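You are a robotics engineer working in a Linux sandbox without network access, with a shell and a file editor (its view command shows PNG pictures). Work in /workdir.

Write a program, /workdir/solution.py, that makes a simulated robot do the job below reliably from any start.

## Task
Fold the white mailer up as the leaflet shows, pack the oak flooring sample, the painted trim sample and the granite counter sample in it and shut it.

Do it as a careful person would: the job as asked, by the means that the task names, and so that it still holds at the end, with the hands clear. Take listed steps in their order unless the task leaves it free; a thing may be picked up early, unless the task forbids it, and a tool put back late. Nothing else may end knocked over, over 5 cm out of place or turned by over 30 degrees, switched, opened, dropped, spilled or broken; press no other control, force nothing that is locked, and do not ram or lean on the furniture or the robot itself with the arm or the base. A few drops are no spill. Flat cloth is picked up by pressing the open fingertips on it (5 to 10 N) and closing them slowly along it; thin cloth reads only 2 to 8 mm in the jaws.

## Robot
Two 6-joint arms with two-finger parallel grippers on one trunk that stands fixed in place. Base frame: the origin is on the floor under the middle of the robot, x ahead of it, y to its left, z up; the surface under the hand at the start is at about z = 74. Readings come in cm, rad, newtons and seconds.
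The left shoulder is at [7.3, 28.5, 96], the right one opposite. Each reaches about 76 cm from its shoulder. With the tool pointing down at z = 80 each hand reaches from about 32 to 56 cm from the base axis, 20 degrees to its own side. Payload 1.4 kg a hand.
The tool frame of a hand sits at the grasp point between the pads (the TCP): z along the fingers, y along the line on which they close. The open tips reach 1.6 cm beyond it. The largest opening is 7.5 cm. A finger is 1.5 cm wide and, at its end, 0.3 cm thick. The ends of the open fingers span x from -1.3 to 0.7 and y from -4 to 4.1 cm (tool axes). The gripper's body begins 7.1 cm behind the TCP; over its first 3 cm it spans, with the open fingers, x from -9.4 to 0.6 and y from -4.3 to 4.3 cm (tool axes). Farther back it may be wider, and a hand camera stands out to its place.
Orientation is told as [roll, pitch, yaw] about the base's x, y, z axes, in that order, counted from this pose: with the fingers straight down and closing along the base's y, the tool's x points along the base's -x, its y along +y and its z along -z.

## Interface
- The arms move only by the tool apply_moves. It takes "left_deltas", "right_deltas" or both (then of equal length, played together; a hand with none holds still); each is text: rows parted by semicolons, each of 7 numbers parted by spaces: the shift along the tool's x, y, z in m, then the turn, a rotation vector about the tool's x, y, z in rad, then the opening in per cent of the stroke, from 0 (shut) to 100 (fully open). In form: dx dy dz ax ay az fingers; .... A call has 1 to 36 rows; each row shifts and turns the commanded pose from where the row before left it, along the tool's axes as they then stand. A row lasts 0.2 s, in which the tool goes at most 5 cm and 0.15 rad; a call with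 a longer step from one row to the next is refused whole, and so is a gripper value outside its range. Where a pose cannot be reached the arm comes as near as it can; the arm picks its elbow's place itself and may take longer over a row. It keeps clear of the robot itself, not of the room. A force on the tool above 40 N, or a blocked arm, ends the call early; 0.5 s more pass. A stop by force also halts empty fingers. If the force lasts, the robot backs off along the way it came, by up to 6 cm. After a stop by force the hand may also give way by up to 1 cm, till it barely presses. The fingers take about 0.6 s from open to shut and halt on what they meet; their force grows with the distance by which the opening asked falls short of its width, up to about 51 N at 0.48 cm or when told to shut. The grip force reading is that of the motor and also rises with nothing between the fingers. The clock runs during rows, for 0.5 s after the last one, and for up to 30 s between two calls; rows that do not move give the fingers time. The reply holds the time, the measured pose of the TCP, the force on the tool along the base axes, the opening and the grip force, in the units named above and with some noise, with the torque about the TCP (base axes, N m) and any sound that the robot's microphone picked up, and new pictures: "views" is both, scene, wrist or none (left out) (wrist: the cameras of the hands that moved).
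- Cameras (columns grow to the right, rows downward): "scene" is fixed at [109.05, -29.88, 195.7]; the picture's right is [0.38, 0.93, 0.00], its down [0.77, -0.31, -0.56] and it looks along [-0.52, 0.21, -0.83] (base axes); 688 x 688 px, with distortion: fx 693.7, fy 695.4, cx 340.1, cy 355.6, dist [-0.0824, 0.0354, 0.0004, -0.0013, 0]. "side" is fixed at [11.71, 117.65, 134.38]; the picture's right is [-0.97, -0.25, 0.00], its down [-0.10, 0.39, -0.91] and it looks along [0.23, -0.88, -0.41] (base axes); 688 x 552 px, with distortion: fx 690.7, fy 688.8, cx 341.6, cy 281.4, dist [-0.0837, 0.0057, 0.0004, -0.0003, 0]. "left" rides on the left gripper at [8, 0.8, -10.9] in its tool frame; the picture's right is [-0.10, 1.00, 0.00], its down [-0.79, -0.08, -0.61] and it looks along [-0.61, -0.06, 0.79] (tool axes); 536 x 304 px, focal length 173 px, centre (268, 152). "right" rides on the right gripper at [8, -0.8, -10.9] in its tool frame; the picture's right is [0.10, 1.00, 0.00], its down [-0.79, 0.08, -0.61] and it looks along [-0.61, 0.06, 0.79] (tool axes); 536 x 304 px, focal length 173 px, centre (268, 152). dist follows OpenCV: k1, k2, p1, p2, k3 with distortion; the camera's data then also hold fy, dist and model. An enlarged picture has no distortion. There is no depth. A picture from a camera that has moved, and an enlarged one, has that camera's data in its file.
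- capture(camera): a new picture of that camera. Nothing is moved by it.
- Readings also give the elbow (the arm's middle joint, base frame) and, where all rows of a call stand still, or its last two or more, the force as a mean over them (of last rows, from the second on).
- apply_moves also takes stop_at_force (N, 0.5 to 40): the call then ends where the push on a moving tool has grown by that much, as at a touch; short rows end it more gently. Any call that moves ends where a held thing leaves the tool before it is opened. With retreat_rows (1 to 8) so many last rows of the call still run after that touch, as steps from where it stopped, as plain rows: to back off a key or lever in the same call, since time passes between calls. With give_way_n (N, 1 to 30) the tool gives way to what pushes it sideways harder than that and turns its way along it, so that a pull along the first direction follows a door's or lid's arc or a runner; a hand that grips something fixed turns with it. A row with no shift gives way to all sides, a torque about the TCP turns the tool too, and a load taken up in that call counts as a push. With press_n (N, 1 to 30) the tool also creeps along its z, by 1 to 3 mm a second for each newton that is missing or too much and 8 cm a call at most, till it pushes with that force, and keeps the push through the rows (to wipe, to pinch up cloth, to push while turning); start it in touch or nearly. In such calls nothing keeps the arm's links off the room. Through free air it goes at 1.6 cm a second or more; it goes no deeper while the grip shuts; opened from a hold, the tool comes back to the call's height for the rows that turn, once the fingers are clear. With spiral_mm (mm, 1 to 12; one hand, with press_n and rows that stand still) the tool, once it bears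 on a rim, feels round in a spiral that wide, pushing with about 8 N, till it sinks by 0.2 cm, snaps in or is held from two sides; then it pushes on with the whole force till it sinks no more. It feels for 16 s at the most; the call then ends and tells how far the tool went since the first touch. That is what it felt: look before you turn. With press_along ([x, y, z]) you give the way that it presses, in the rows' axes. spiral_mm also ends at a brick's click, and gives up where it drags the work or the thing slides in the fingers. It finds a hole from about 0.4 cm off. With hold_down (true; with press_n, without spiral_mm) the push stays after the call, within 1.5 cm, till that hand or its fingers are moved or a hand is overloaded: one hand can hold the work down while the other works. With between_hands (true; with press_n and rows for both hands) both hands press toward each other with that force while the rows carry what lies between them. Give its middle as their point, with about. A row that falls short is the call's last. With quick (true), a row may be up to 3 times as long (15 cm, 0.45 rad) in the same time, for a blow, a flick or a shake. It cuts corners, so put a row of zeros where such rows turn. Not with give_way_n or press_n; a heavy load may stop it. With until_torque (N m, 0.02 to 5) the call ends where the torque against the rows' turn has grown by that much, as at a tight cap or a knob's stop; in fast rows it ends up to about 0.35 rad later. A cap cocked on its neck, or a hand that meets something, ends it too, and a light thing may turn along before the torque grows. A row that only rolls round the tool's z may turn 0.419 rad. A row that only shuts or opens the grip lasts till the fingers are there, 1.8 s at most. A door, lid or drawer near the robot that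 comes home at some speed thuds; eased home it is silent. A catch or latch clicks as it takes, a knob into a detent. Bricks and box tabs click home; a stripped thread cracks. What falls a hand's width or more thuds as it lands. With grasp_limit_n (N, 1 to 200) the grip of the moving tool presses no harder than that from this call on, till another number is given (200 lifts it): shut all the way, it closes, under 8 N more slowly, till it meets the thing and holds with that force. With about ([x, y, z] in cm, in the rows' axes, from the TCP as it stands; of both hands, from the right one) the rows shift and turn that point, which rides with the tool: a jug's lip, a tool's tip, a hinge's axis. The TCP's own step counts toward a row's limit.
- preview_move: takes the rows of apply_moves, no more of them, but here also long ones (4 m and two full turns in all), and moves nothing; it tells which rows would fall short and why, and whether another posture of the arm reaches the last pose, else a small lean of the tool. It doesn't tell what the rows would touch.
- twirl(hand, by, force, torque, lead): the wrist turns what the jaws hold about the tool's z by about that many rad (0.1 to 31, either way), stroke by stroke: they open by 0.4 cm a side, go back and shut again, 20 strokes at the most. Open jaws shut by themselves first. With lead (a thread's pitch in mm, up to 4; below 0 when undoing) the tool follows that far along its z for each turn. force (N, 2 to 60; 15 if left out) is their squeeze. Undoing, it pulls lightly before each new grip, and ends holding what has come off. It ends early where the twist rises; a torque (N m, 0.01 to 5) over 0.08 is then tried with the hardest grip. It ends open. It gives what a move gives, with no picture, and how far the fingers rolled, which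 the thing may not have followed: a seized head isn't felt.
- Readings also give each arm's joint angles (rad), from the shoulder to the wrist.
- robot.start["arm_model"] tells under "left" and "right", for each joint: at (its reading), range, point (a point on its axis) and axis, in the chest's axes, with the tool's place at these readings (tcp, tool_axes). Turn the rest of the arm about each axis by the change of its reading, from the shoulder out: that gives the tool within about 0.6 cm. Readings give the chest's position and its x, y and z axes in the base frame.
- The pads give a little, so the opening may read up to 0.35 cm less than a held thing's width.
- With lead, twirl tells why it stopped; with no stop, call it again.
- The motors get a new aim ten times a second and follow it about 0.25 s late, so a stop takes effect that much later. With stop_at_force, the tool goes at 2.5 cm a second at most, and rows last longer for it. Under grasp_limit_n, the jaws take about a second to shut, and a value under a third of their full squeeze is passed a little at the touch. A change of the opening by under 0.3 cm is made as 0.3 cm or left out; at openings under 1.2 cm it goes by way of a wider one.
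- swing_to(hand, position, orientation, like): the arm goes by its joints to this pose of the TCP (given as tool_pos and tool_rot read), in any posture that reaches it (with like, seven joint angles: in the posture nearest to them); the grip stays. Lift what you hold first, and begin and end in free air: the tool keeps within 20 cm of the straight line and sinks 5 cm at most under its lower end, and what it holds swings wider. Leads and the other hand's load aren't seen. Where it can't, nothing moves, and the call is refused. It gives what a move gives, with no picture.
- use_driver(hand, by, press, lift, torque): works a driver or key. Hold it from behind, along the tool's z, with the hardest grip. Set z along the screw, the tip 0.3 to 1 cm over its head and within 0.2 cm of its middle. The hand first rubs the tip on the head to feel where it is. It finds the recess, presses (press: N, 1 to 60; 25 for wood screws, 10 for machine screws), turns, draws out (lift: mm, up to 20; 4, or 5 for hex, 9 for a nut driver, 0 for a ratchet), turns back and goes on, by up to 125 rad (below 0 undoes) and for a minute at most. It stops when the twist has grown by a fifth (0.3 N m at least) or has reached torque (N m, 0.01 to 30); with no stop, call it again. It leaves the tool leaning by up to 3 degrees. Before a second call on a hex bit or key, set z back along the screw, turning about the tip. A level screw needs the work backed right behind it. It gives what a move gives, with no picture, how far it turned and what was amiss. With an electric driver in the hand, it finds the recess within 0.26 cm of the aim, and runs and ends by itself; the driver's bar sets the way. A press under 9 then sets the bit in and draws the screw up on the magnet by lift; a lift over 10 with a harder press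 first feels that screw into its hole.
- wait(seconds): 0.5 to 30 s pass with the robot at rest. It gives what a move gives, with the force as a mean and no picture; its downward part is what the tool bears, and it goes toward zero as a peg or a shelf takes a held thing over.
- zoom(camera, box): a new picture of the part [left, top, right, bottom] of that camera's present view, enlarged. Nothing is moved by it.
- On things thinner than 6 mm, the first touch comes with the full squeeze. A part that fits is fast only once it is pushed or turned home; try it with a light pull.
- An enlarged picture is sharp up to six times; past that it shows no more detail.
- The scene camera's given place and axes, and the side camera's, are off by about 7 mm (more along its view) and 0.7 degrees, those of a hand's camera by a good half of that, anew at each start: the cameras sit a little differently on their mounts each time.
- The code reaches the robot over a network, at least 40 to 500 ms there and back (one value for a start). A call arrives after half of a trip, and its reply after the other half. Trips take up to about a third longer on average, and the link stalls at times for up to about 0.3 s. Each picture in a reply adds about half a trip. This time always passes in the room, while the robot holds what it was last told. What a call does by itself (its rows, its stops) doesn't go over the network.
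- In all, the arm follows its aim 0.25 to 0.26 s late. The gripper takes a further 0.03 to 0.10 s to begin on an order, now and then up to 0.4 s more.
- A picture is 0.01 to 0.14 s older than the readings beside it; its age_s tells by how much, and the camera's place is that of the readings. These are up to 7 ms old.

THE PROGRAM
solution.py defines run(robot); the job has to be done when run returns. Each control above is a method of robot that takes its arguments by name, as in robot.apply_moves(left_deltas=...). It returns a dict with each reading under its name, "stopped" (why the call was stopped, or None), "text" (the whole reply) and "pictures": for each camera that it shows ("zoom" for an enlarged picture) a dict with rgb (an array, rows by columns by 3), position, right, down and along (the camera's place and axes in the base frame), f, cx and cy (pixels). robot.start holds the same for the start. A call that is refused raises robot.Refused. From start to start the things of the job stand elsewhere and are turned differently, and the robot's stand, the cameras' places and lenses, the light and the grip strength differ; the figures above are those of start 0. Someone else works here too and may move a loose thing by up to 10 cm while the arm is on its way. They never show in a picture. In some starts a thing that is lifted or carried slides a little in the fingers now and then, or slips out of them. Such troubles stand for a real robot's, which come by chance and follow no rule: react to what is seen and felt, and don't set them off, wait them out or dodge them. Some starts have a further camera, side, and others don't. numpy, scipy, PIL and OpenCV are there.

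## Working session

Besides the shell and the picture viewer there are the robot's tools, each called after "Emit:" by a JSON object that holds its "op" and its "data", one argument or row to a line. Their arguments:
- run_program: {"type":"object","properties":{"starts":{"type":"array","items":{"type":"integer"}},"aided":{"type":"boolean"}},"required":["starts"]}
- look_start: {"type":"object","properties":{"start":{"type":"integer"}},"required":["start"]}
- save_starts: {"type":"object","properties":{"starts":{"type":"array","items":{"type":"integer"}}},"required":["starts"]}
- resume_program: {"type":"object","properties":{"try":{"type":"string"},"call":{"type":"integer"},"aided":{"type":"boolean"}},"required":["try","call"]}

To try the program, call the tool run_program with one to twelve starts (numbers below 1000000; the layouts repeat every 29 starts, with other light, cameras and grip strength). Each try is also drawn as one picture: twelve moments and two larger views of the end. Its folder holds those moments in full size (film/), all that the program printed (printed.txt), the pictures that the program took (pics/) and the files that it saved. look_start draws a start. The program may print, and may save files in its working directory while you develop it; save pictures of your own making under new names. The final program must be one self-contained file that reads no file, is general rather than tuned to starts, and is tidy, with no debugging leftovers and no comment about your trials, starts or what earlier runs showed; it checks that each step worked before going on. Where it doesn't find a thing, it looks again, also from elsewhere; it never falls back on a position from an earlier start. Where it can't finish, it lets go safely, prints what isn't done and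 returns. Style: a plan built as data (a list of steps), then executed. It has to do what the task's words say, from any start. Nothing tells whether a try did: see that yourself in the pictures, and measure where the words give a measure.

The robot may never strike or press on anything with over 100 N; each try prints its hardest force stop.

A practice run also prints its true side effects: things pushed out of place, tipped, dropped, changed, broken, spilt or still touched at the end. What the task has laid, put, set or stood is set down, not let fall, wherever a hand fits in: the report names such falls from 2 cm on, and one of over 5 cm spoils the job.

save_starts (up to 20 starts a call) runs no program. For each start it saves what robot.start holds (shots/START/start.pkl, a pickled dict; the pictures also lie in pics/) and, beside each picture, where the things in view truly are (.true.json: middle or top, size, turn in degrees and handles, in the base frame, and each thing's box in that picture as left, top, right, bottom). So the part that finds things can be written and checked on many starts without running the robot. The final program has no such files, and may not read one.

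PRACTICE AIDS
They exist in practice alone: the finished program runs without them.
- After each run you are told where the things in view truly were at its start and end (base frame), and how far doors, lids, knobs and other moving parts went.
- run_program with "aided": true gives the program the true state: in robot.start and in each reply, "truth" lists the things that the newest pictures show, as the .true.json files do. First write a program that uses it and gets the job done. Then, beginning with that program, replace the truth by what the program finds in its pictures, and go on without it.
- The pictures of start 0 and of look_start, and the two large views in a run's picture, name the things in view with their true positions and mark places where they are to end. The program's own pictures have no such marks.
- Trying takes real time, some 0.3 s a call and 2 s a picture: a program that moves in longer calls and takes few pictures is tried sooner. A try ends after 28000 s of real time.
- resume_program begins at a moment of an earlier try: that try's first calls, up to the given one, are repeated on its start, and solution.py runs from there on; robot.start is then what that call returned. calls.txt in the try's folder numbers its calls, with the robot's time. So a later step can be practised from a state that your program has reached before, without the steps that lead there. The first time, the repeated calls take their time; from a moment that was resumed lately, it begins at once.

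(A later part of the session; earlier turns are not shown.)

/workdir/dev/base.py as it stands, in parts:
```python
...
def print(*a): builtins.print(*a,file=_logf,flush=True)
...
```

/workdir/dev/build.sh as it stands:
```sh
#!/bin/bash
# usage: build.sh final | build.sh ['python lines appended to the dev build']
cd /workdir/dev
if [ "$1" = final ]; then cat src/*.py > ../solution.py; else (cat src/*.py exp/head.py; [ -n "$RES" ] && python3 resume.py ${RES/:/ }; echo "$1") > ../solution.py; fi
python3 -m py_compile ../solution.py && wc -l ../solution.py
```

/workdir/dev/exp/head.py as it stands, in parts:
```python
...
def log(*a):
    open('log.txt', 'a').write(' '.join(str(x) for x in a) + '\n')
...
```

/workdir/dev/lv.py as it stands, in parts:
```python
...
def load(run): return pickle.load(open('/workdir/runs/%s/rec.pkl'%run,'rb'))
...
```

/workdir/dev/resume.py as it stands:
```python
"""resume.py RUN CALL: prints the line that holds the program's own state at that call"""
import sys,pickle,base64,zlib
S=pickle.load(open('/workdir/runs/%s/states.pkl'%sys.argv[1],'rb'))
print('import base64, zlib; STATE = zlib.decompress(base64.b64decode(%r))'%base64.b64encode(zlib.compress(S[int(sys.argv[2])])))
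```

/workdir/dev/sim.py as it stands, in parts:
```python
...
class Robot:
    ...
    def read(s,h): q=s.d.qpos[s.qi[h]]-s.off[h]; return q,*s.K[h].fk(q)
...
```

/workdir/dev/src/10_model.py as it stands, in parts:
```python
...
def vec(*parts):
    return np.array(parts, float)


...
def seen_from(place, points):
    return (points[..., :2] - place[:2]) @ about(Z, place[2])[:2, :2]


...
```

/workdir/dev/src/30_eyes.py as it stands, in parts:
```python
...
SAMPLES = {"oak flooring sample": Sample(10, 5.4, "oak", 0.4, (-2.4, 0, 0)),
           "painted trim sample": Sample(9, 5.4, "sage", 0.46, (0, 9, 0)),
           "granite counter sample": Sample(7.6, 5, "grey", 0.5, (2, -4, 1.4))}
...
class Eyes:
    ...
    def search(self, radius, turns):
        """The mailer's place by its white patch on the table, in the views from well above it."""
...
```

```bash
cd /workdir/dev; cat > gt.py <<'E'
from lv import *
rec,_=load(sys.argv[1]); last=None
for n,(nm,_,r) in enumerate(rec):
    tt={t['name']:t for t in r.get('truth') or []}
    if n>int(sys.argv[2]) and 'white mailer' in tt and 'granite counter sample' in tt:
        b=tt['white mailer']; pl=vec(*b['centre'][:2],b['yaw']+90)
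        print(n,nm,pl,'tilt',b.get('tilt'),[ (seen_from(pl,vec(*tt[k]['centre'][:2]))) for k in SAMPLES if k in tt],{k[13:]:t['now'] for k,t in tt.items() if k[13:] in('lid','tuck flap','left lid wing','right lid wing')})
E
python3 gt.py 075_start247 380 | sed 's/array//g' | awk 'NR%3==0'; sed -n '/== fold the wings/,$p' /workdir/runs/075_start247/log.txt | cut -c1-200; sed -n '/def fold_tuck/,/def back_off/p' src/50_steps.py
```

```text
383 zoom [39.4 -3.3  0. ] tilt 0 [([1.1, 0.2]), ([0.7, 0.4]), ([0.3, 0.2])] {'lid': -1.5, 'tuck flap': -0.4, 'right lid wing': -1.1, 'left lid wing': -0.8}
386 capture [39.4 -3.3  0. ] tilt 0 [([1.1, 0.2]), ([0.7, 0.4]), ([0.3, 0.2])] {'left lid wing': -0.8, 'right lid wing': -1.1}
389 apply_moves [39.3 -3.4  0. ] tilt 0 [([1.2, 0.2]), ([0.7, 0.3]), ([0.3, 0.1])] {'left lid wing': 1.4, 'right lid wing': -1.1, 'lid': 1.2, 'tuck flap': -0.4}
392 zoom [39.3 -3.4  0. ] tilt 0 [([1.2, 0.2]), ([0.7, 0.3]), ([0.3, 0.1])] {'left lid wing': 1.4, 'right lid wing': -1.1, 'lid': 1.3, 'tuck flap': -0.4}
395 apply_moves [39.2 -3.4 -1. ] tilt 0 [([1.2 , 0.12]), ([0.69, 0.31]), ([0.3 , 0.11])] {'left lid wing': 3.0, 'right lid wing': 73.3, 'lid': 1.5}
398 apply_moves [39.1 -3.5 -1. ] tilt 0 [([1.2 , 0.22]), ([0.69, 0.41]), ([0.3 , 0.21])] {'right lid wing': 172.0, 'left lid wing': 2.3, 'lid': 1.4}
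401 capture [39.2 -3.  -4. ] tilt 0 [([1.09, 0.18]), ([0.68, 0.35]), ([0.29, 0.22])] {'right lid wing': 172.0, 'lid': 0.9, 'left lid wing': 0.1, 'tuck flap': -0.4}
404 apply_moves [39.2 -3.  -4. ] tilt 0 [([1.08, 0.28]), ([0.67, 0.45]), ([0.29, 0.22])] {'right lid wing': 172.0, 'lid': 0.9, 'tuck flap': -0.4, 'left lid wing': 0.1}
407 zoom [39.2 -3.  -4. ] tilt 0 [([1.08, 0.28]), ([0.67, 0.45]), ([0.29, 0.22])] {'right lid wing': 172.0, 'lid': 1.0, 'tuck flap': -0.4, 'left lid wing': 0.1}
410 apply_moves [39.2 -3.  -4. ] tilt 0 [([1.08, 0.28]), ([0.67, 0.45]), ([0.19, 0.21])] {'right lid wing': 172.0, 'tuck flap': 63.1, 'lid': 1.0, 'left lid wing': 0.1}
413 apply_moves [39.  -2.6 -6. ] tilt 1 [([1.18, 0.22]), ([0.66, 0.37]), ([0.29, 0.13])] {'right lid wing': 172.0, 'tuck flap': 113.7, 'lid': 1.7, 'left lid wing': 0.1}
416 capture [39.3 -2.5 -7. ] tilt 1 [([0.98, 0.22]), ([0.56, 0.37]), ([0.17, 0.22])] {'right lid wing': 172.0, 'lid': 2.3, 'tuck flap': 72.0, 'left lid wing': 0.1}
419 apply_moves [39.3 -2.5 -7. ] tilt 0 [([1.08, 0.23]), ([0.56, 0.37]), ([0.17, 0.22])] {'right lid wing': 172.0, 'lid': 1.9, 'left lid wing': 0.1, 'tuck flap': 72.0}
422 zoom [39.3 -2.5 -7. ] tilt 0 [([1.08, 0.23]), ([0.56, 0.37]), ([0.17, 0.22])] {'right lid wing': 172.0, 'lid': 1.9, 'left lid wing': 0.1, 'tuck flap': 72.0}
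425 apply_moves [39.1 -2.6 -4. ] tilt 0 [([0.99, 0.17]), ([0.58, 0.34]), ([0.19, 0.21])] {'right lid wing': 172.0, 'left lid wing': 64.5, 'lid': 0.8, 'tuck flap': 71.9}
428 apply_moves [39.  -2.5 -5. ] tilt 0 [([0.99, 0.19]), ([0.57, 0.35]), ([0.09, 0.11])] {'right lid wing': 172.0, 'left lid wing': 172.0, 'lid': 0.3, 'tuck flap': 71.9}
431 capture [39.  -2.6 -5. ] tilt 0 [([0.99, 0.19]), ([0.56, 0.45]), ([0.08, 0.21])] {'left lid wing': 100.3, 'right lid wing': 103.6, 'tuck flap': 71.9}
434 apply_moves [39.  -2.6 -5. ] tilt 0 [([0.99, 0.19]), ([0.56, 0.45]), ([0.08, 0.21])] {'left lid wing': 100.3, 'right lid wing': 103.6, 'tuck flap': 71.9, 'lid': -1.1}
437 zoom [39.  -2.6 -5. ] tilt 0 [([0.99, 0.19]), ([0.56, 0.45]), ([0.08, 0.21])] {'left lid wing': 100.3, 'right lid wing': 103.6, 'tuck flap': 71.9, 'lid': -1.1}
440 capture [39.  -2.6 -5. ] tilt 0 [([0.99, 0.19]), ([0.56, 0.45]), ([0.08, 0.21])] {'left lid wing': 95.9, 'right lid wing': 98.6, 'tuck flap': 71.9, 'lid': -1.1}
443 capture [39.  -2.6 -5. ] tilt 0 [([0.99, 0.19]), ([0.56, 0.45]), ([0.08, 0.21])] {'left lid wing': 94.0, 'right lid wing': 95.5, 'tuck flap': 71.9, 'lid': -1.1}
446 apply_moves [39.  -2.6 -5. ] tilt 0 [([0.99, 0.19]), ([0.56, 0.45]), ([0.08, 0.21])] {'right lid wing': 95.5, 'left lid wing': 94.0, 'tuck flap': 71.9}
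449 capture [39.  -2.6 -5. ] tilt 0 [([0.99, 0.19]), ([0.56, 0.45]), ([0.08, 0.21])] {'left lid wing': 94.0, 'right lid wing': 95.5, 'tuck flap': 71.9, 'lid': -1.1}
452 apply_moves [38.9 -2.6 -4. ] tilt 0 [([0.99, 0.17]), ([0.48, 0.33]), ([0.09, 0.11])] {'left lid wing': 94.0, 'tuck flap': 112.6, 'lid': 30.9}
455 zoom [38.9 -2.6 -4. ] tilt 0 [([0.99, 0.17]), ([0.48, 0.33]), ([0.09, 0.11])] {'left lid wing': 94.0, 'tuck flap': 112.4, 'lid': 30.9}
458 capture [38.8 -2.6 -4. ] tilt 0 [([1.09, 0.18]), ([0.58, 0.34]), ([0.19, 0.11])] {'left lid wing': 94.0, 'tuck flap': 119.7, 'lid': 51.6}
461 capture [38.8 -2.7 -4. ] tilt 0 [([1.08, 0.28]), ([0.57, 0.44]), ([0.19, 0.21])] {'left lid wing': 94.0, 'tuck flap': 123.2, 'lid': 66.4}
464 apply_moves [39.  -2.9 -3. ] tilt 0 [([0.99, 0.25]), ([0.58, 0.43]), ([2.6 , 0.14])] {'lid': 88.7, 'tuck flap': 91.0, 'left lid wing': 94.0}
467 apply_moves [39.  -2.9 -3. ] tilt 0 [([0.99, 0.25]), ([0.58, 0.43]), ([2.7 , 0.14])] {'left lid wing': 94.0, 'right lid wing': 93.8}
470 zoom [39.  -2.9 -3. ] tilt 0 [([0.99, 0.25]), ([0.58, 0.43]), ([2.7 , 0.14])] {'left lid wing': 94.0, 'right lid wing': 93.8}
== fold the wings call 418 t575
  L79 c422 t579 reach<pinch_wing q0.88 [38.3 -1.5 -5.4] d [-1.   1.   1.6] lwt=64(90)
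  L80 c433 t595 fold_wings q0.86 [37.9 -1.6 -3.6] d [-1.1  1.   1.4] lw=98(100) row=97(90) rw=103(104)
  L81 c437 t599 square_wings<fold_wings q0.81 [38.  -1.6 -3.3] d [-1.   1.   1.7]
  L82 c441 t604 square_wings<fold_wings q0.83 [37.9 -1.6 -3.2] d [-1.1  1.   1.8]
  L83 c445 t609 square_wings<fold_wings q0.82 [37.9 -1.6 -3.2] d [-1.1  1.   1.8] rw=96(96)
== shut the lid call 446 t612
  L84 c450 t615 reach<lower_lid q0.81 [37.9 -1.6 -3.2] d [-1.1  1.   1.8]
  L85 c455 t620 lower_lid<shut_lid q0.80 [37.7 -1.7 -2.6] d [-1.2  0.9  1.4] lid=34(31) tuck=112(112)
  L86 c459 t623 lower_lid<shut_lid q0.78 [37.7 -1.8 -2.7] d [-1.1  0.8  1.3] lid=53(52)
  L87 c463 t625 lower_lid<shut_lid q0.74 [37.8 -1.8 -2.5] d [-1.   0.9  1.5] lid=66(66) tuck=115(123)
  L88 c470 t647 shut_lid q0.80 [38.1 -2.  -1.7] d [-0.9  0.9  1.3] lid=89 tuck=85
END t647 calls 470
    def fold_tuck(self):
        """Sweeps the tuck forward and down with one finger and squeezes it against the lid, which the right hand holds."""
        def key(bend, radius, force=0, gap=None, aside=0, pace=1.4):
            turn = tool(np.interp(bend, (70, 130), (-80, -89)), 70)
            gap = np.interp(bend, (20, 80), (2, 6.6)) if gap is None else gap
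            at = self.eyes.point("lid", 22.85, aside + np.interp(bend, (100, 150), (3.6, 5.2))) + radius * vec(-sin(bend), 0, cos(bend))
            return self.key(LEFT, at, turn, gap, -1, push=force * vec(-cos(bend), 0, -sin(bend)), pace=pace)

        if not self.holding(RIGHT, "wing"):
            self.place_box(6)
            if self.eyes.angle("wing", LEFT) < 45:
                self.hold_lid(LEFT)
            self.pinch_wing(RIGHT)
        self.release(LEFT)
        self.carry((RIGHT,), self.bench)
        start = self.lid_tilt() + self.eyes.angle("tuck")
        behind, gap = min(0, start) - 25, 2.4 - 0.5 * self.attempt
        self.reach({LEFT: key(behind, 5.2, aside=9, pace=3)}, 20)
        self.move(LEFT, key(behind, 5.2, pace=2), *(key(bend, np.interp(bend, (0, 90), (5.2, 3.5))) for bend in np.linspace(-5, start - 8, 3)))
        eased = self.sweep(LEFT, lambda bend, force: key(bend, np.interp(bend, (20, 90), (4.9, 3.5)), force),
                           [bend for bend in (25, 50, 75, 100, 125) if bend > min(start + 12, 110)], 6)
        self.rig.move({LEFT: [key(145, 3.4, 3, 3.4, pace=0.8), key(165, 3, 1, gap, pace=0.8), *[key(174, 2.8, 0, gap)] * 20], **eased},
                      grasp_limit_n=30)
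        self.move(LEFT, key(150, 3.4, 0, 3.5), key(120, 4.4, 0, 6), key(80, 5, 0, 6), key(80, 5, 0, 6, 11, 3), self.watch_key(LEFT))
        self.look(tuck=(60, 25))
        require(self.eyes.angle("tuck") > 68 - 2 * self.attempt, "the tuck springs back")

    def fold_wings(self):
        for side in (RIGHT, LEFT):
            self.pinch_wing(side)
        self.rig.wait(3)
        self.holds.clear()
        self.rig.move({side: [self.wing_key(side, 130, 3.4, 5, pace=1.5), self.wing_key(side, 90, 4, 6), self.wing_key(side, 30, 9, 6),
                              self.watch_key(side)] for side in SIDES})
        for side in SIDES:
            self.expect(side, wing=(100, 13))
        self.look()
        require(min(self.eyes.angle("wing", side) for side in SIDES) > 65, "a wing springs back")
        self.square_wings()

    def square_wings(self):
        """Draws the over-bent wings back by their free edges; the creases' friction leaves them where they are put."""
        def key(side, angle, back=0, pace=1):
            turn, edge = tool(-20, 70), vec(5.4 - 6.05 * sin(angle), 8.2 + 6.05 * cos(angle), 12.8)
            return self.key(side, edge - 0.75 * Y + (1.7 - back) * turn[:, 2], turn, pace=pace)

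        aside = {side: self.key(side, (-3.5, 12, 15), tool(-45, 68)) for side in SIDES}
        self.rig.move({side: [aside[side], key(side, 114, 4.3, 2)] for side in SIDES})
        self.look()
        for goal in 3 * self.attempt + vec(94, 91, 88, 85):
            bent = [side for side in SIDES if self.eyes.angle("wing", side) > 96]
            if bent:
                self.rig.move({side: [key(side, 114), *[key(side, goal, pace=0.6)] * 3, key(side, 114), key(side, 114, 4.3, 2)]
                               for side in bent})
                for side in bent:
                    self.expect(side, wing=(96, 5))
                self.look()
        self.rig.move({side: [aside[side], self.watch_key(side)] for side in SIDES})
        require(min(self.eyes.angle("wing", side) for side in SIDES) > 87, "a wing stands out too far")

    def lid_key(self, tilt, roll, lean, gap=FULL_GAP, **more):
        """The key with the back finger on the lid's outside."""
        turn = tool(-78, lean) @ about(Z, roll)
        return self.key(LEFT, self.on_lid(tilt, 0, -3.3, 5.3) + 0.15 * Z - 0.55 * turn[:, 0], turn, gap, 1, **more)

    def lower_lid(self):
        """Brings the lid down with one finger on its back, while the other steers the tuck in behind the front wall."""
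        def straddle(tilt, bend, down=3.3, y=5.3, slack=0, **more):
            ends = self.on_lid(tilt, bend, -3.3, y), self.on_lid(tilt, bend, down, y)
            fingers, span = tool(-78, 70)[:, 2], ends[0] - ends[1]
            span = span - Y * (span @ fingers) / fingers[1]
            turn = np.column_stack([cross(unit(span), fingers), unit(span), fingers])
            gap = min(FULL_GAP, np.linalg.norm(span) + 0.35 + slack)
            return self.key(LEFT, sum(ends) / 2 - (0.55 + slack / 2) * turn[:, 0], turn, gap, **more)

        watching = max(self.wing_key(RIGHT, 30, 14, 6), self.watch_key(RIGHT), key=lambda key: min(0, self.ease(RIGHT, key)))
        self.reach({LEFT: straddle(self.lid_tilt(), self.eyes.angle("tuck"), y=13, slack=2), RIGHT: watching}, 9)
        tilt, bend = self.lid_tilt(), self.eyes.angle("tuck")
        self.move(LEFT, straddle(tilt, bend, slack=2, pace=2), straddle(tilt, bend))
        path = [(max(goal, tilt + goal / 8), *rest) for goal, *rest in (
            (12, 100), (24, 110), (36, 116), (46, 120, 3.2), (56, 122, 3), (64, 122, 2.7))]
        force, stages = 4.5 - max(0, tilt) / 15, [path[:2], path[2:4], path[4:]]
        for _ in range(6):
            keys = [straddle(*point, pace=1, push=force * vec(-0.25, 0, -1)) for point in stages[0]]
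            self.move(LEFT, *keys)
            lag = self.arms[LEFT].pose()[0][2] - keys[-1].position[2]
            self.expect(LEFT, lid=(stages[0][-1][0], 7), tuck=(stages[0][-1][1], 10))
            self.eyes.look()
            force = np.clip(force + 1.5 * lag, min(force, 2), 10)
            stages = stages[1:] if lag < 0.7 else [stages[0][-1:]] + stages[1:]
            if not stages:
                break
        down = dict(pace=0.8, push=-force * Z)
        self.move(LEFT, straddle(71, 114, 2.2, **down), self.lid_key(76, 10, 66, 5.5, **down),
                  self.lid_key(83, -5, 58, **down), self.lid_key(90, -10, 45, **down))

    def shut_lid(self):
        """Presses the lid home and lets it go slowly: only the tuck's friction holds it, and a jerk would throw it up."""
        if self.lid_tilt() < 62:
            self.lower_lid()
        else:
            self.reach({LEFT: self.lid_key(50, -10, 45)}, 14)
            self.move(LEFT, self.lid_key(90, -10, 45, pace=1))
        self.move(LEFT, *(self.lid_key(90, -10, 45, push=-force * Z) for force in (*[12] * 15, *np.linspace(12, 0, 18))),
                  self.lid_key(76, -10, 45, pace=0.08), self.key(LEFT, (-3, 8, 14), tool(-78, 45), FULL_GAP, pace=1.5))
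        self.expect(LEFT, lid=(75, 22), tuck=(75, 22))
        self.rest(14)
        self.look()
        require(self.lid_tilt() > 82 and self.eyes.angle("tuck") > 72, "the lid springs up")

    def back_off(self, give_up=False):
```

```bash
cd /workdir/dev; cat > gx.py <<'E'
from lv import *
import glob,re
rows=[]
for pat in sys.argv[1:]:
  for d in sorted(glob.glob('/workdir/runs/%s_start*'%pat)):
    try: rec,_=pickle.load(open(d+'/rec.pkl','rb'))
    except Exception: continue
    m=re.search(r'== shut the lid call (\d+)',open(d+'/log.txt').read()); m2=re.search(r'== fold the tuck call (\d+)',open(d+'/log.txt').read())
    if not m: continue
    c=int(m[1]); b0=a=l=None; tk=[]
    for n,(nm,_,r) in enumerate(rec):
        tt={t['name']:t for t in r.get('truth') or []}
        if n>c and 'white mailer tuck flap' in tt and 'white mailer lid' in tt: tk.append((tt['white mailer lid']['now'],tt['white mailer tuck flap']['now']))
        if 'white mailer' in tt and all(k in tt for k in SAMPLES):
            b=tt['white mailer']; pl=vec(*b['centre'][:2],b['yaw']+90); p=[seen_from(pl,vec(*tt[k]['centre'][:2]))[0] for k in SAMPLES]
            if n<=int(m2[1]): l=p
            if n<=c+2: b0=p
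            a=p
    tk=[t for t in tk if 58<t[0]<80]
    if b0 and l: rows.append((d[14:],l,b0,a,tk[-1] if tk else None))
rows.sort(key=lambda r:r[2][2])
for r in rows[:22]: print(r[0],'laid',vec(*r[1]),'before',vec(*r[2]),'after',vec(*r[3]),r[4])
L=np.array([r[1] for r in rows]); B=np.array([r[2] for r in rows]); A=np.array([r[3] for r in rows]); np.set_printoptions(precision=2)
print(len(rows),'laid',L.mean(0),L.std(0),'before',B.mean(0),B.std(0)); print([(r[0],round(r[2][2],1),round(r[3][2],1)) for r in rows if r[3][2]-r[2][2]>0.35])
E
python3 gx.py 060 061 062 069 074 075; grep -n "tuck" src/10_model.py
```

```text
069_start164 laid [ 1.42  0.4  -0.39] before [ 0.99 -0.01 -0.69] after [ 1.08  0.08 -0.6 ] (61.3, 137.1)
069_start77 laid [ 1.43  0.52 -0.34] before [ 0.96  0.12 -0.68] after [0.87 0.02 2.63] (71.9, 117.7)
075_start254 laid [1.19 0.57 0.18] before [ 0.72  0.1  -0.25] after [ 0.91  0.32 -0.09] (66.1, 130.6)
069_start193 laid [1.18 0.57 0.25] before [ 0.84  0.14 -0.08] after [1.04 0.4  0.17] (66.2, 128.3)
069_start135 laid [1.33 0.5  0.13] before [ 1.06  0.3  -0.04] after [1.13 0.4  0.03] (71.5, 125.9)
069_start207 laid [1.1  0.09 0.19] before [ 0.8  -0.09  0.01] after [ 0.9  -0.01  0.1 ] (59.0, 131.8)
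074_start236 laid [0.92 0.46 0.28] before [0.68 0.23 0.01] after [0.7 0.3 0.1] (71.6, 112.9)
075_start247 laid [1.1 0.7 0.3] before [0.99 0.56 0.08] after [0.99 0.58 2.7 ] (66.4, 123.0)
074_start241 laid [1.  0.5 0.1] before [0.9  0.32 0.1 ] after [1.   0.49 0.1 ] (66.4, 131.7)
075_start251 laid [1.42 0.6  0.53] before [1.   0.26 0.11] after [1.21 0.47 0.33] (64.4, 136.6)
061_start173 laid [1.02 0.73 0.28] before [0.77 0.47 0.14] after [1.16 0.96 0.63] (66.2, 129.9)
075_start245 laid [1.1 0.4 0.5] before [0.76 0.16 0.15] after [0.96 0.34 0.33] (69.9, 128.8)
074_start238 laid [1.  0.3 0.4] before [0.77 0.1  0.19] after [1.12 0.4  0.4 ] (62.1, 130.2)
074_start237 laid [1.01 0.61 0.4 ] before [0.76 0.35 0.2 ] after [0.76 0.35 0.19] (67.1, 128.2)
061_start178 laid [0.91 0.39 0.39] before [0.69 0.11 0.21] after [0.82 0.18 0.28] (64.5, 129.3)
069_start196 laid [1.2 0.5 0.4] before [1.   0.3  0.22] after [0.71 0.1  0.02] (74.1, 102.2)
075_start250 laid [1.02 0.82 0.36] before [0.77 0.68 0.24] after [0.68 0.49 0.02] (68.8, 114.9)
062_start192 laid [0.93 0.86 0.65] before [0.65 0.56 0.27] after [0.85 0.74 0.53] (64.6, 130.7)
069_start48 laid [1.34 0.72 0.56] before [1.06 0.42 0.28] after [1.33 0.74 0.57] None
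075_start244 laid [1.2  0.49 0.4 ] before [0.9  0.43 0.28] after [1.   0.41 0.39] (62.7, 128.9)
062_start190 laid [1.2 0.8 0.5] before [0.9 0.5 0.3] after [0.89 0.49 0.3 ] (71.8, 107.2)
074_start242 laid [1.  0.6 0.4] before [0.86 0.45 0.31] after [0.88 0.48 0.3 ] (65.4, 128.9)
71 laid [1.01 0.65 0.61] [0.19 0.17 0.3 ] before [0.8  0.45 0.42] [0.18 0.2  0.32]
[('069_start77', np.float64(-0.7), np.float64(2.6)), ('075_start247', np.float64(0.1), np.float64(2.7)), ('061_start173', np.float64(0.1), np.float64(0.6)), ('060_start157', np.float64(0.4), np.float64(0.9)), ('075_start252', np.float64(0.4), np.float64(1.2)), ('060_start162', np.float64(0.4), np.float64(1.1)), ('062_start181', np.float64(0.5), np.float64(1.1)), ('069_start194', np.float64(0.6), np.float64(1.0)), ('060_start166', np.float64(1.0), np.float64(1.7))]
102:        "tuck": ("lid", (22.85, 0), -Y,
```

```bash
cd /workdir/dev; ./build.sh final; cmp ../solution.py ../bak/final_075.py && echo same; grep -nE "truth|open\(|pickle|log\(|print\(|TODO|debug|trial|earlier|\bruns?\b|[Ss]tart [0-9]" ../solution.py | cut -c1-170; sed -n 1,32p ../solution.py; grep -n "#" ../solution.py | cut -c1-170
```

```text
1990 ../solution.py
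same
429:        red, green, blue = cv2.split(np.log(cv2.GaussianBlur(np.float32(self.rgb), (0, 0), 0.7) + 12))
554:    best = np.argmax(TRUST * np.log(CLUTTER + fits.sum(2)).sum(1) - np.sum(strays @ prior * strays, 1) / 2)
566:    return TRUST * np.log((CLUTTER + met) / 0.3).sum()
597:def footprint(outlines, margin=0.0, origin=GRID[0, 0, :2], shape=GRID.shape[:2]):
608:    body, grown = (footprint(outlines, margin, vec(-half, -half) * CELL, (2 * half + 1,) * 2) for margin in (0, 2))
844:            taken = footprint([outline + state[:2] for outline in shadow(state, view.position)]) & (likeness(colours, "grey") > own / 2)
846:                taken |= footprint([self.outline(other)], 1) & (likeness(colours, SAMPLES[other].colour) > own / 2)
875:        taken = footprint([placed(panel.outline, self.place) for panel in PANELS.values()] + list(map(self.outline, self.samples)), 2)
1188:        return (footprint([placed(panel.outline, place) for panel in PANELS.values()
1190:                | footprint([placed(beside, place) for place in (self.work, self.bench)])
1198:        return self.table & ~footprint([self.eyes.outline(other) for other in self.eyes.samples if other != name], 1)
1337:        rooms = room_in(self.bare_table(name) & ~footprint([placed(panel.outline, self.eyes.place) for panel in PANELS.values()]))
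1982:def run(robot):
1988:            print("Could not %s: %s. Not done: %s." % (step.what, amiss, "; ".join(left.what for left in PLAN[number:])))
1990:    print("The mailer is folded, packed and shut.")
"""Folds the white mailer, packs the three samples in it and shuts it.

Lengths are in cm, forces in N. The mailer's frame has its origin on the table under the middle
of its floor, X toward the lid and Y to the left. Moves are written for the left side and
mirrored for the right one.
"""
import re
from collections import namedtuple
from copy import copy

import cv2
import numpy as np
from scipy.spatial.transform import Rotation

X, Y, Z = np.eye(3)
LEFT, RIGHT = 1, -1
SIDES = (LEFT, RIGHT)
NAME = {LEFT: "left", RIGHT: "right"}
TABLE = 74.0
CARD = 0.3


class Trouble(Exception):
    """A step did not come out as it should."""


def require(condition, otherwise):
    if not condition:
        raise Trouble(otherwise)


def sided(side, name):
86:# ---------------------------------------------------------------- the blank
139:# ---------------------------------------------------------------- the arms
343:# ---------------------------------------------------------------- fitting the blank to pictures
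345:# A state holds the mailer's place, its creases' angles, the errors of each arm's joint readings (degrees)
346:# and those of the fixed camera's axes (degrees) and place.
576:# ---------------------------------------------------------------- finding things on the table
884:# ---------------------------------------------------------------- moves in the mailer's frame
1104:# ---------------------------------------------------------------- room to work in, and the samples
1112:# The fingers' turns for hooking a sample, by lean and roll, and how much worse than the others each one bites.
1392:# ---------------------------------------------------------------- the steps
1944:# ---------------------------------------------------------------- the plan
```

Emit:
{"op": "run_program", "data": {
  "starts": [256,257,258,259,260,261,262,263,264,265,266,267],
  "aided": false
}}

```text
start 256: the program ran to its end; ended at 590 s after 384 calls; force stops 0; side effects: none; picture: runs/076_start256/film.png
truly, at the start (base frame, cm): white mailer middle [41.0, 3.7, 74.1], turned -91.0 degrees; oak flooring sample middle [59.3, 35.6, 74.8], turned -178.0 degrees; white mailer inside top [41.4, 3.7, 74.3], turned -91.0 degrees; painted trim sample middle [62.5, -27.6, 74.8], turned 48.0 degrees; granite counter sample middle [37.4, -31.6, 74.8], turned -91.0 degrees; white mailer left front ear middle [32.3, 15.3, 74.1], turned to -0.0 degrees (shut 90.0, open 0.0); white mailer front wall middle [32.0, 3.9, 74.1], turned to 0.0 degrees (shut 90.0, open 0.0); white mailer left outer wall middle [41.1, 16.6, 74.1], turned to -0.0 degrees (shut 90.0, open 0.0); white mailer right front ear middle [32.0, -7.5, 74.1], turned to -0.0 degrees (shut 90.0, open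 0.0); white mailer left wall top middle [41.2, 20.5, 74.1], turned to 0.0 degrees (shut 90.0, open 0.0); white mailer right wall top middle [40.7, -13.0, 74.1], turned to 0.0 degrees (shut 90.0, open 0.0); white mailer right inner wall middle [40.7, -16.9, 74.1], turned to 0.0 degrees (shut 90.0, open 0.0); white mailer right outer wall middle [40.8, -9.2, 74.1], turned to -0.0 degrees (shut 90.0, open 0.0); white mailer left inner wall middle [41.2, 24.3, 74.1], turned to 0.0 degrees (shut 90.0, open 0.0); white mailer left back ear middle [49.9, 15.0, 74.1], turned to 0.0 degrees (shut 90.0, open 0.0); white mailer back wall middle [49.9, 3.6, 74.1], turned to -0.0 degrees (shut 90.0, open 0.0)
truly, at the end (base frame, cm): white mailer middle [36.9, 0.1, 74.1], turned -96.0 degrees; oak flooring sample middle [37.7, 0.0, 75.1], turned 86.0 degrees; white mailer inside top [37.3, 0.0, 74.3], turned -96.0 degrees; painted trim sample middle [37.1, 0.8, 76.7], turned 83.0 degrees; granite counter sample middle [36.9, -0.1, 78.3], turned 87.0 degrees; white mailer right wall top middle [35.9, -8.9, 81.3], turned to 89.0 degrees (shut 90.0, open 0.0); white mailer right front ear middle [32.9, -8.5, 77.6], turned to 89.5 degrees (shut 90.0, open 0.0); white mailer left wall top middle [37.9, 9.0, 81.3], turned to 89.2 degrees (shut 90.0, open 0.0); white mailer right outer wall middle [35.9, -9.2, 77.7], turned to 89.6 degrees (shut 90.0, open 0.0); white mailer left front ear middle [34.9, 9.4, 77.6], turned to 89.5 degrees (shut 90.0, open 0.0); white mailer right inner wall middle [36.0, -8.5, 77.8], turned to 90.4 degrees (shut 90.0, open 0.0); white mailer right lid wing middle [36.2, -7.9, 78.4], turned to 95.3 degrees (shut 90.0, open 0.0); white mailer left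 outer wall middle [38.0, 9.4, 77.7], turned to 89.6 degrees (shut 90.0, open 0.0); white mailer right back ear middle [38.8, -9.2, 77.5], turned to 89.5 degrees (shut 90.0, open 0.0); white mailer left inner wall middle [37.9, 8.7, 77.8], turned to 90.2 degrees (shut 90.0, open 0.0); white mailer left lid wing middle [38.0, 7.9, 78.4], turned to 95.7 degrees (shut 90.0, open 0.0)
truly, parts that move: white mailer left front ear turns from 90 (shut) to 0 (open) degrees: -0 at the start, -71.5 to 90 on the way, 89.5 at the end; white mailer front wall turns from 90 (shut) to 0 (open) degrees: 0 at the start, 0 to 159.3 on the way, 89.3 at the end; white mailer left outer wall turns from 90 (shut) to 0 (open) degrees: -0 at the start, -0 to 90.4 on the way, 89.6 at the end; white mailer right front ear turns from 90 (shut) to 0 (open) degrees: -0 at the start, -71.5 to 91 on the way, 89.5 at the end; white mailer left wall top turns from 90 (shut) to 0 (open) degrees: 0 at the start, 0 to 90.6 on the way, 89.2 at the end; white mailer right wall top turns from 90 (shut) to 0 (open) degrees: 0 at the start, 0 to 99 on the way, 89 at the end; white mailer right inner wall turns from 90 (shut) to 0 (open) degrees: 0 at the start, 0 to 109.8 on the way, 90.4 at the end; white mailer right outer wall turns from 90 (shut) to 0 (open) degrees: -0 at the start, -1.3 to 90.3 on the way, 89.6 at the end
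The mailer is folded, packed and shut.

start 257: the program ran to its end; ended at 543 s after 387 calls; force stops 0; side effects: none; picture: runs/076_start257/film.png
truly, at the start (base frame, cm): white mailer middle [39.4, 3.9, 74.1], turned -99.0 degrees; oak flooring sample middle [41.2, 39.4, 74.8], turned 143.0 degrees; white mailer inside top [39.8, 3.9, 74.3], turned -99.0 degrees; painted trim sample middle [52.7, -32.2, 74.8], turned 8.0 degrees; granite counter sample middle [55.7, -18.2, 74.8], turned 105.0 degrees; white mailer right inner wall middle [36.4, -16.5, 74.1], turned to 0.0 degrees (shut 90.0, open 0.0); white mailer right wall top middle [36.9, -12.7, 74.1], turned to 0.0 degrees (shut 90.0, open 0.0); white mailer right front ear middle [29.0, -6.0, 74.1], turned to -0.0 degrees (shut 90.0, open 0.0); white mailer right outer wall middle [37.5, -8.8, 74.1], turned to -0.0 degrees (shut 90.0, open 0.0); white mailer front wall middle [30.6, 5.2, 74.1], turned to 0.0 degrees (shut 90.0, open 0.0); white mailer right back ear middle [46.4, -8.7, 74.1], turned to 0.0 degrees (shut 90.0, open 0.0); white mailer left front ear middle [32.4, 16.5, 74.1], turned to -0.0 degrees (shut 90.0, open 0.0); white mailer left outer wall middle [41.3, 16.7, 74.1], turned to -0.0 degrees (shut 90.0, open 0.0); white mailer back wall middle [48.3, 2.6, 74.1], turned to -0.0 degrees (shut 90.0, open 0.0); white mailer left wall top middle [41.9, 20.5, 74.1], turned to 0.0 degrees (shut 90.0, open 0.0); white mailer right lid wing middle [55.3, -9.4, 74.1], turned to 0.0 degrees (shut 90.0, open 0.0)
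truly, at the end (base frame, cm): white mailer middle [37.4, 0.1, 74.1], turned -93.0 degrees; oak flooring sample middle [38.5, 0.9, 75.1], turned 87.0 degrees; white mailer inside top [37.8, 0.1, 74.3], turned -93.0 degrees; painted trim sample middle [38.0, 0.0, 76.7], turned 85.0 degrees; granite counter sample middle [38.1, 0.2, 78.3], turned -94.0 degrees; white mailer right wall top middle [36.9, -8.9, 81.3], turned to 86.4 degrees (shut 90.0, open 0.0); white mailer right front ear middle [33.8, -8.7, 77.6], turned to 89.5 degrees (shut 90.0, open 0.0); white mailer left wall top middle [37.9, 9.1, 81.3], turned to 90.0 degrees (shut 90.0, open 0.0); white mailer right outer wall middle [36.9, -9.2, 77.7], turned to 89.6 degrees (shut 90.0, open 0.0); white mailer left front ear middle [34.9, 9.3, 77.6], turned to 89.5 degrees (shut 90.0, open 0.0); white mailer right inner wall middle [36.9, -8.5, 77.8], turned to 93.0 degrees (shut 90.0, open 0.0); white mailer left outer wall middle [37.9, 9.4, 77.7], turned to 89.6 degrees (shut 90.0, open 0.0); white mailer right lid wing middle [37.1, -7.9, 78.4], turned to 94.2 degrees (shut 90.0, open 0.0); white mailer right back ear middle [39.8, -9.1, 77.5], turned to 89.5 degrees (shut 90.0, open 0.0); white mailer left inner wall middle [37.9, 8.7, 77.8], turned to 89.4 degrees (shut 90.0, open 0.0); white mailer left lid wing middle [38.0, 8.1, 78.4], turned to 93.4 degrees (shut 90.0, open 0.0)
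truly, parts that move: white mailer right inner wall turns from 90 (shut) to 0 (open) degrees: 0 at the start, 0 to 131.9 on the way, 93 at the end; white mailer right wall top turns from 90 (shut) to 0 (open) degrees: 0 at the start, 0 to 87.7 on the way, 86.4 at the end; white mailer right front ear turns from 90 (shut) to 0 (open) degrees: -0 at the start, -72.5 to 90.1 on the way, 89.5 at the end; white mailer right outer wall turns from 90 (shut) to 0 (open) degrees: -0 at the start, -4.1 to 90.4 on the way, 89.6 at the end; white mailer front wall turns from 90 (shut) to 0 (open) degrees: 0 at the start, 0 to 159.6 on the way, 89.3 at the end; white mailer right back ear turns from 90 (shut) to 0 (open) degrees: 0 at the start, 0 to 91 on the way, 89.5 at the end; white mailer left front ear turns from 90 (shut) to 0 (open) degrees: -0 at the start, -72.5 to 90 on the way, 89.5 at the end; white mailer left outer wall turns from 90 (shut) to 0 (open) degrees: -0 at the start, -0 to 90.3 on the way, 89.6 at the end
The mailer is folded, packed and shut.

start 258: the program ran to its end; ended at 521 s after 411 calls; force stops 0; side effects: none; picture: runs/076_start258/film.png
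truly, at the start (base frame, cm): white mailer middle [38.7, 8.5, 74.1], turned -105.0 degrees; oak flooring sample middle [39.5, 41.3, 74.8], turned -145.0 degrees; white mailer inside top [39.1, 8.4, 74.3], turned -105.0 degrees; painted trim sample middle [46.5, -34.6, 74.8], turned -25.0 degrees; granite counter sample middle [49.1, -20.1, 74.8], turned 134.0 degrees; white mailer right wall top middle [34.3, -7.7, 74.1], turned to 0.0 degrees (shut 90.0, open 0.0); white mailer right inner wall middle [33.3, -11.4, 74.1], turned to 0.0 degrees (shut 90.0, open 0.0); white mailer left front ear middle [33.2, 21.8, 74.1], turned to -0.0 degrees (shut 90.0, open 0.0); white mailer right outer wall middle [35.4, -4.0, 74.1], turned to -0.0 degrees (shut 90.0, open 0.0); white mailer left outer wall middle [42.1, 20.9, 74.1], turned to -0.0 degrees (shut 90.0, open 0.0); white mailer front wall middle [30.1, 10.8, 74.1], turned to 0.0 degrees (shut 90.0, open 0.0); white mailer right front ear middle [27.2, -0.2, 74.1], turned to -0.0 degrees (shut 90.0, open 0.0); white mailer left wall top middle [43.1, 24.7, 74.1], turned to 0.0 degrees (shut 90.0, open 0.0); white mailer right back ear middle [44.2, -4.8, 74.1], turned to 0.0 degrees (shut 90.0, open 0.0); white mailer left inner wall middle [44.1, 28.3, 74.1], turned to 0.0 degrees (shut 90.0, open 0.0); white mailer left back ear middle [50.2, 17.1, 74.1], turned to 0.0 degrees (shut 90.0, open 0.0)
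truly, at the end (base frame, cm): white mailer middle [37.8, 1.2, 74.1], turned -91.0 degrees; oak flooring sample middle [37.6, -0.4, 75.1], turned 80.0 degrees; white mailer inside top [38.2, 1.2, 74.3], turned -91.0 degrees; painted trim sample middle [38.6, 0.4, 76.7], turned 86.0 degrees; granite counter sample middle [39.0, 1.1, 78.3], turned -90.0 degrees; white mailer right wall top middle [37.7, -7.8, 81.3], turned to 86.8 degrees (shut 90.0, open 0.0); white mailer left wall top middle [37.9, 10.3, 81.3], turned to 89.5 degrees (shut 90.0, open 0.0); white mailer right front ear middle [34.7, -7.7, 77.6], turned to 89.5 degrees (shut 90.0, open 0.0); white mailer left front ear middle [34.9, 10.3, 77.6], turned to 89.5 degrees (shut 90.0, open 0.0); white mailer right outer wall middle [37.7, -8.1, 77.7], turned to 89.6 degrees (shut 90.0, open 0.0); white mailer left outer wall middle [37.9, 10.6, 77.7], turned to 89.6 degrees (shut 90.0, open 0.0); white mailer right inner wall middle [37.7, -7.4, 77.8], turned to 92.6 degrees (shut 90.0, open 0.0); white mailer right lid wing middle [37.9, -6.9, 78.4], turned to 92.3 degrees (shut 90.0, open 0.0); white mailer left inner wall middle [37.9, 9.9, 77.8], turned to 90.0 degrees (shut 90.0, open 0.0); white mailer left lid wing middle [38.1, 9.3, 78.4], turned to 93.0 degrees (shut 90.0, open 0.0); white mailer right back ear middle [40.7, -7.8, 77.5], turned to 89.5 degrees (shut 90.0, open 0.0)
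truly, parts that move: white mailer right wall top turns from 90 (shut) to 0 (open) degrees: 0 at the start, 0 to 88.1 on the way, 86.8 at the end; white mailer right inner wall turns from 90 (shut) to 0 (open) degrees: 0 at the start, 0 to 129.3 on the way, 92.6 at the end; white mailer left front ear turns from 90 (shut) to 0 (open) degrees: -0 at the start, -73.1 to 90 on the way, 89.5 at the end; white mailer right outer wall turns from 90 (shut) to 0 (open) degrees: -0 at the start, -2 to 90.4 on the way, 89.6 at the end; white mailer left outer wall turns from 90 (shut) to 0 (open) degrees: -0 at the start, -0 to 90.3 on the way, 89.6 at the end; white mailer front wall turns from 90 (shut) to 0 (open) degrees: 0 at the start, 0 to 159.8 on the way, 89.3 at the end; white mailer right front ear turns from 90 (shut) to 0 (open) degrees: -0 at the start, -73.1 to 90 on the way, 89.5 at the end; white mailer left wall top turns from 90 (shut) to 0 (open) degrees: 0 at the start, 0 to 90.7 on the way, 89.5 at the end
The mailer is folded, packed and shut.

start 259: the program ran to its end; ended at 484 s after 380 calls; force stops 0; side effects: none; picture: runs/076_start259/film.png
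truly, at the start (base frame, cm): white mailer middle [33.1, 4.4, 74.1], turned -80.0 degrees; oak flooring sample middle [48.4, 39.4, 74.8], turned -161.0 degrees; white mailer inside top [33.5, 4.5, 74.3], turned -80.0 degrees; painted trim sample middle [50.5, -36.0, 74.8], turned 41.0 degrees; granite counter sample middle [52.5, -16.5, 74.8], turned -8.0 degrees; white mailer right wall top middle [36.0, -12.1, 74.1], turned to 0.0 degrees (shut 90.0, open 0.0); white mailer right inner wall middle [36.6, -15.9, 74.1], turned to 0.0 degrees (shut 90.0, open 0.0); white mailer right outer wall middle [35.3, -8.3, 74.1], turned to -0.0 degrees (shut 90.0, open 0.0); white mailer left outer wall middle [30.9, 17.1, 74.1], turned to -0.0 degrees (shut 90.0, open 0.0); white mailer right front ear middle [26.4, -8.3, 74.1], turned to -0.0 degrees (shut 90.0, open 0.0); white mailer left front ear middle [22.5, 14.1, 74.1], turned to -0.0 degrees (shut 90.0, open 0.0); white mailer front wall middle [24.3, 2.9, 74.1], turned to 0.0 degrees (shut 90.0, open 0.0); white mailer left wall top middle [30.3, 21.0, 74.1], turned to 0.0 degrees (shut 90.0, open 0.0); white mailer left back ear middle [39.8, 17.2, 74.1], turned to 0.0 degrees (shut 90.0, open 0.0); white mailer back wall middle [42.0, 6.0, 74.1], turned to -0.0 degrees (shut 90.0, open 0.0); white mailer left inner wall middle [29.6, 24.7, 74.1], turned to 0.0 degrees (shut 90.0, open 0.0)
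truly, at the end (base frame, cm): white mailer middle [38.4, 1.7, 74.1], turned -93.0 degrees; oak flooring sample middle [39.4, 1.8, 75.1], turned 86.0 degrees; white mailer inside top [38.8, 1.7, 74.3], turned -93.0 degrees; painted trim sample middle [39.2, 1.0, 76.7], turned 87.0 degrees; granite counter sample middle [39.2, 1.6, 78.3], turned 85.0 degrees; white mailer right wall top middle [38.0, -7.3, 81.3], turned to 89.9 degrees (shut 90.0, open 0.0); white mailer left wall top middle [38.8, 10.7, 81.3], turned to 89.8 degrees (shut 90.0, open 0.0); white mailer left front ear middle [35.8, 10.8, 77.6], turned to 89.5 degrees (shut 90.0, open 0.0); white mailer right front ear middle [35.0, -7.2, 77.6], turned to 89.5 degrees (shut 90.0, open 0.0); white mailer left outer wall middle [38.9, 11.0, 77.7], turned to 89.6 degrees (shut 90.0, open 0.0); white mailer right outer wall middle [38.0, -7.7, 77.7], turned to 89.6 degrees (shut 90.0, open 0.0); white mailer left inner wall middle [38.8, 10.3, 77.8], turned to 89.6 degrees (shut 90.0, open 0.0); white mailer right inner wall middle [38.1, -6.9, 77.8], turned to 89.6 degrees (shut 90.0, open 0.0); white mailer left lid wing middle [39.0, 9.7, 78.4], turned to 93.7 degrees (shut 90.0, open 0.0); white mailer right lid wing middle [38.3, -6.4, 78.4], turned to 93.5 degrees (shut 90.0, open 0.0); white mailer right back ear middle [41.0, -7.5, 77.5], turned to 89.5 degrees (shut 90.0, open 0.0)
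truly, parts that move: white mailer right wall top turns from 90 (shut) to 0 (open) degrees: 0 at the start, 0 to 98.3 on the way, 89.9 at the end; white mailer right inner wall turns from 90 (shut) to 0 (open) degrees: 0 at the start, 0 to 107.1 on the way, 89.6 at the end; white mailer right outer wall turns from 90 (shut) to 0 (open) degrees: -0 at the start, -1.2 to 90.3 on the way, 89.6 at the end; white mailer left outer wall turns from 90 (shut) to 0 (open) degrees: -0 at the start, -0 to 90.4 on the way, 89.6 at the end; white mailer right front ear turns from 90 (shut) to 0 (open) degrees: -0 at the start, -70.9 to 90 on the way, 89.5 at the end; white mailer left front ear turns from 90 (shut) to 0 (open) degrees: -0 at the start, -70.9 to 90 on the way, 89.5 at the end; white mailer front wall turns from 90 (shut) to 0 (open) degrees: 0 at the start, 0 to 159.1 on the way, 89.3 at the end; white mailer left wall top turns from 90 (shut) to 0 (open) degrees: 0 at the start, 0 to 91.3 on the way, 89.8 at the end
The mailer is folded, packed and shut.

start 260: the program ran to its end; ended at 538 s after 384 calls; force stops 0; side effects: none; picture: runs/076_start260/film.png
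truly, at the start (base frame, cm): white mailer middle [34.7, -6.1, 74.1], turned -115.0 degrees; oak flooring sample middle [43.5, 27.8, 74.8], turned -19.0 degrees; white mailer inside top [35.1, -6.2, 74.3], turned -115.0 degrees; painted trim sample middle [48.1, -52.7, 74.8], turned -165.0 degrees; granite counter sample middle [55.3, -31.8, 74.8], turned 76.0 degrees; white mailer right wall top middle [27.7, -21.3, 74.1], turned to 0.0 degrees (shut 90.0, open 0.0); white mailer right outer wall middle [29.3, -17.8, 74.1], turned to -0.0 degrees (shut 90.0, open 0.0); white mailer right back ear middle [37.9, -20.1, 74.1], turned to 0.0 degrees (shut 90.0, open 0.0); white mailer right inner wall middle [26.1, -24.8, 74.1], turned to 0.0 degrees (shut 90.0, open 0.0); white mailer left front ear middle [31.4, 8.0, 74.1], turned to -0.0 degrees (shut 90.0, open 0.0); white mailer right lid wing middle [46.3, -23.3, 74.1], turned to 0.0 degrees (shut 90.0, open 0.0); white mailer front wall middle [26.6, -2.3, 74.1], turned to 0.0 degrees (shut 90.0, open 0.0); white mailer right front ear middle [21.9, -12.7, 74.1], turned to -0.0 degrees (shut 90.0, open 0.0); white mailer back wall middle [42.8, -9.8, 74.1], turned to -0.0 degrees (shut 90.0, open 0.0); white mailer left outer wall middle [40.1, 5.7, 74.1], turned to -0.0 degrees (shut 90.0, open 0.0); white mailer left wall top middle [41.7, 9.2, 74.1], turned to 0.0 degrees (shut 90.0, open 0.0)
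truly, at the end (base frame, cm): white mailer middle [37.7, -0.4, 74.1], turned -93.0 degrees; oak flooring sample middle [38.5, -0.2, 75.1], turned -93.0 degrees; white mailer inside top [38.1, -0.4, 74.3], turned -93.0 degrees; painted trim sample middle [37.8, -0.6, 76.7], turned -94.0 degrees; granite counter sample middle [37.9, -0.7, 78.3], turned 86.0 degrees; white mailer left wall top middle [38.1, 8.6, 81.3], turned to 89.7 degrees (shut 90.0, open 0.0); white mailer left front ear middle [35.1, 8.8, 77.6], turned to 89.5 degrees (shut 90.0, open 0.0); white mailer right wall top middle [37.2, -9.4, 81.3], turned to 88.9 degrees (shut 90.0, open 0.0); white mailer left outer wall middle [38.2, 8.9, 77.7], turned to 89.6 degrees (shut 90.0, open 0.0); white mailer right front ear middle [34.2, -9.2, 77.6], turned to 89.5 degrees (shut 90.0, open 0.0); white mailer right outer wall middle [37.2, -9.7, 77.7], turned to 89.6 degrees (shut 90.0, open 0.0); white mailer left inner wall middle [38.1, 8.2, 77.8], turned to 89.7 degrees (shut 90.0, open 0.0); white mailer left lid wing middle [38.3, 7.7, 78.4], turned to 90.8 degrees (shut 90.0, open 0.0); white mailer right inner wall middle [37.2, -9.0, 77.8], turned to 90.5 degrees (shut 90.0, open 0.0); white mailer right lid wing middle [37.5, -8.4, 78.4], turned to 94.5 degrees (shut 90.0, open 0.0); white mailer left back ear middle [41.1, 8.4, 77.5], turned to 89.5 degrees (shut 90.0, open 0.0)
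truly, parts that move: white mailer right wall top turns from 90 (shut) to 0 (open) degrees: 0 at the start, 0 to 90.2 on the way, 88.9 at the end; white mailer right outer wall turns from 90 (shut) to 0 (open) degrees: -0 at the start, -7.2 to 90.4 on the way, 89.6 at the end; white mailer right back ear turns from 90 (shut) to 0 (open) degrees: 0 at the start, 0 to 92.4 on the way, 89.5 at the end; white mailer right inner wall turns from 90 (shut) to 0 (open) degrees: 0 at the start, 0 to 130.9 on the way, 90.5 at the end; white mailer left front ear turns from 90 (shut) to 0 (open) degrees: -0 at the start, -70.4 to 90 on the way, 89.5 at the end; white mailer right lid wing turns from 90 (shut) to 0 (open) degrees: 0 at the start, -1.4 to 172 on the way, 94.5 at the end; white mailer front wall turns from 90 (shut) to 0 (open) degrees: 0 at the start, 0 to 158.9 on the way, 89.3 at the end; white mailer right front ear turns from 90 (shut) to 0 (open) degrees: -0 at the start, -70.4 to 90 on the way, 89.5 at the end
The mailer is folded, packed and shut.

start 261: the program ran to its end; ended at 522 s after 419 calls; force stops 0; side effects: none; picture: runs/076_start261/film.png
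truly, at the start (base frame, cm): white mailer middle [31.9, -15.1, 74.1], turned -69.0 degrees; oak flooring sample middle [43.6, 31.4, 74.8], turned 80.0 degrees; white mailer inside top [32.3, -15.0, 74.3], turned -69.0 degrees; painted trim sample middle [50.5, -41.7, 74.8], turned 10.0 degrees; granite counter sample middle [28.6, -39.9, 74.8], turned 11.0 degrees; white mailer left outer wall middle [27.2, -3.1, 74.1], turned to -0.0 degrees (shut 90.0, open 0.0); white mailer left wall top middle [25.8, 0.5, 74.1], turned to 0.0 degrees (shut 90.0, open 0.0); white mailer left inner wall middle [24.4, 4.1, 74.1], turned to 0.0 degrees (shut 90.0, open 0.0); white mailer left front ear middle [19.6, -7.7, 74.1], turned to -0.0 degrees (shut 90.0, open 0.0); white mailer left back ear middle [36.0, -1.3, 74.1], turned to 0.0 degrees (shut 90.0, open 0.0); white mailer right front ear middle [27.8, -28.9, 74.1], turned to -0.0 degrees (shut 90.0, open 0.0); white mailer right wall top middle [38.0, -30.7, 74.1], turned to 0.0 degrees (shut 90.0, open 0.0); white mailer right outer wall middle [36.6, -27.1, 74.1], turned to -0.0 degrees (shut 90.0, open 0.0); white mailer right inner wall middle [39.4, -34.3, 74.1], turned to 0.0 degrees (shut 90.0, open 0.0); white mailer front wall middle [23.6, -18.4, 74.1], turned to -0.0 degrees (shut 90.0, open 0.0); white mailer back wall middle [40.3, -11.9, 74.1], turned to -0.0 degrees (shut 90.0, open 0.0)
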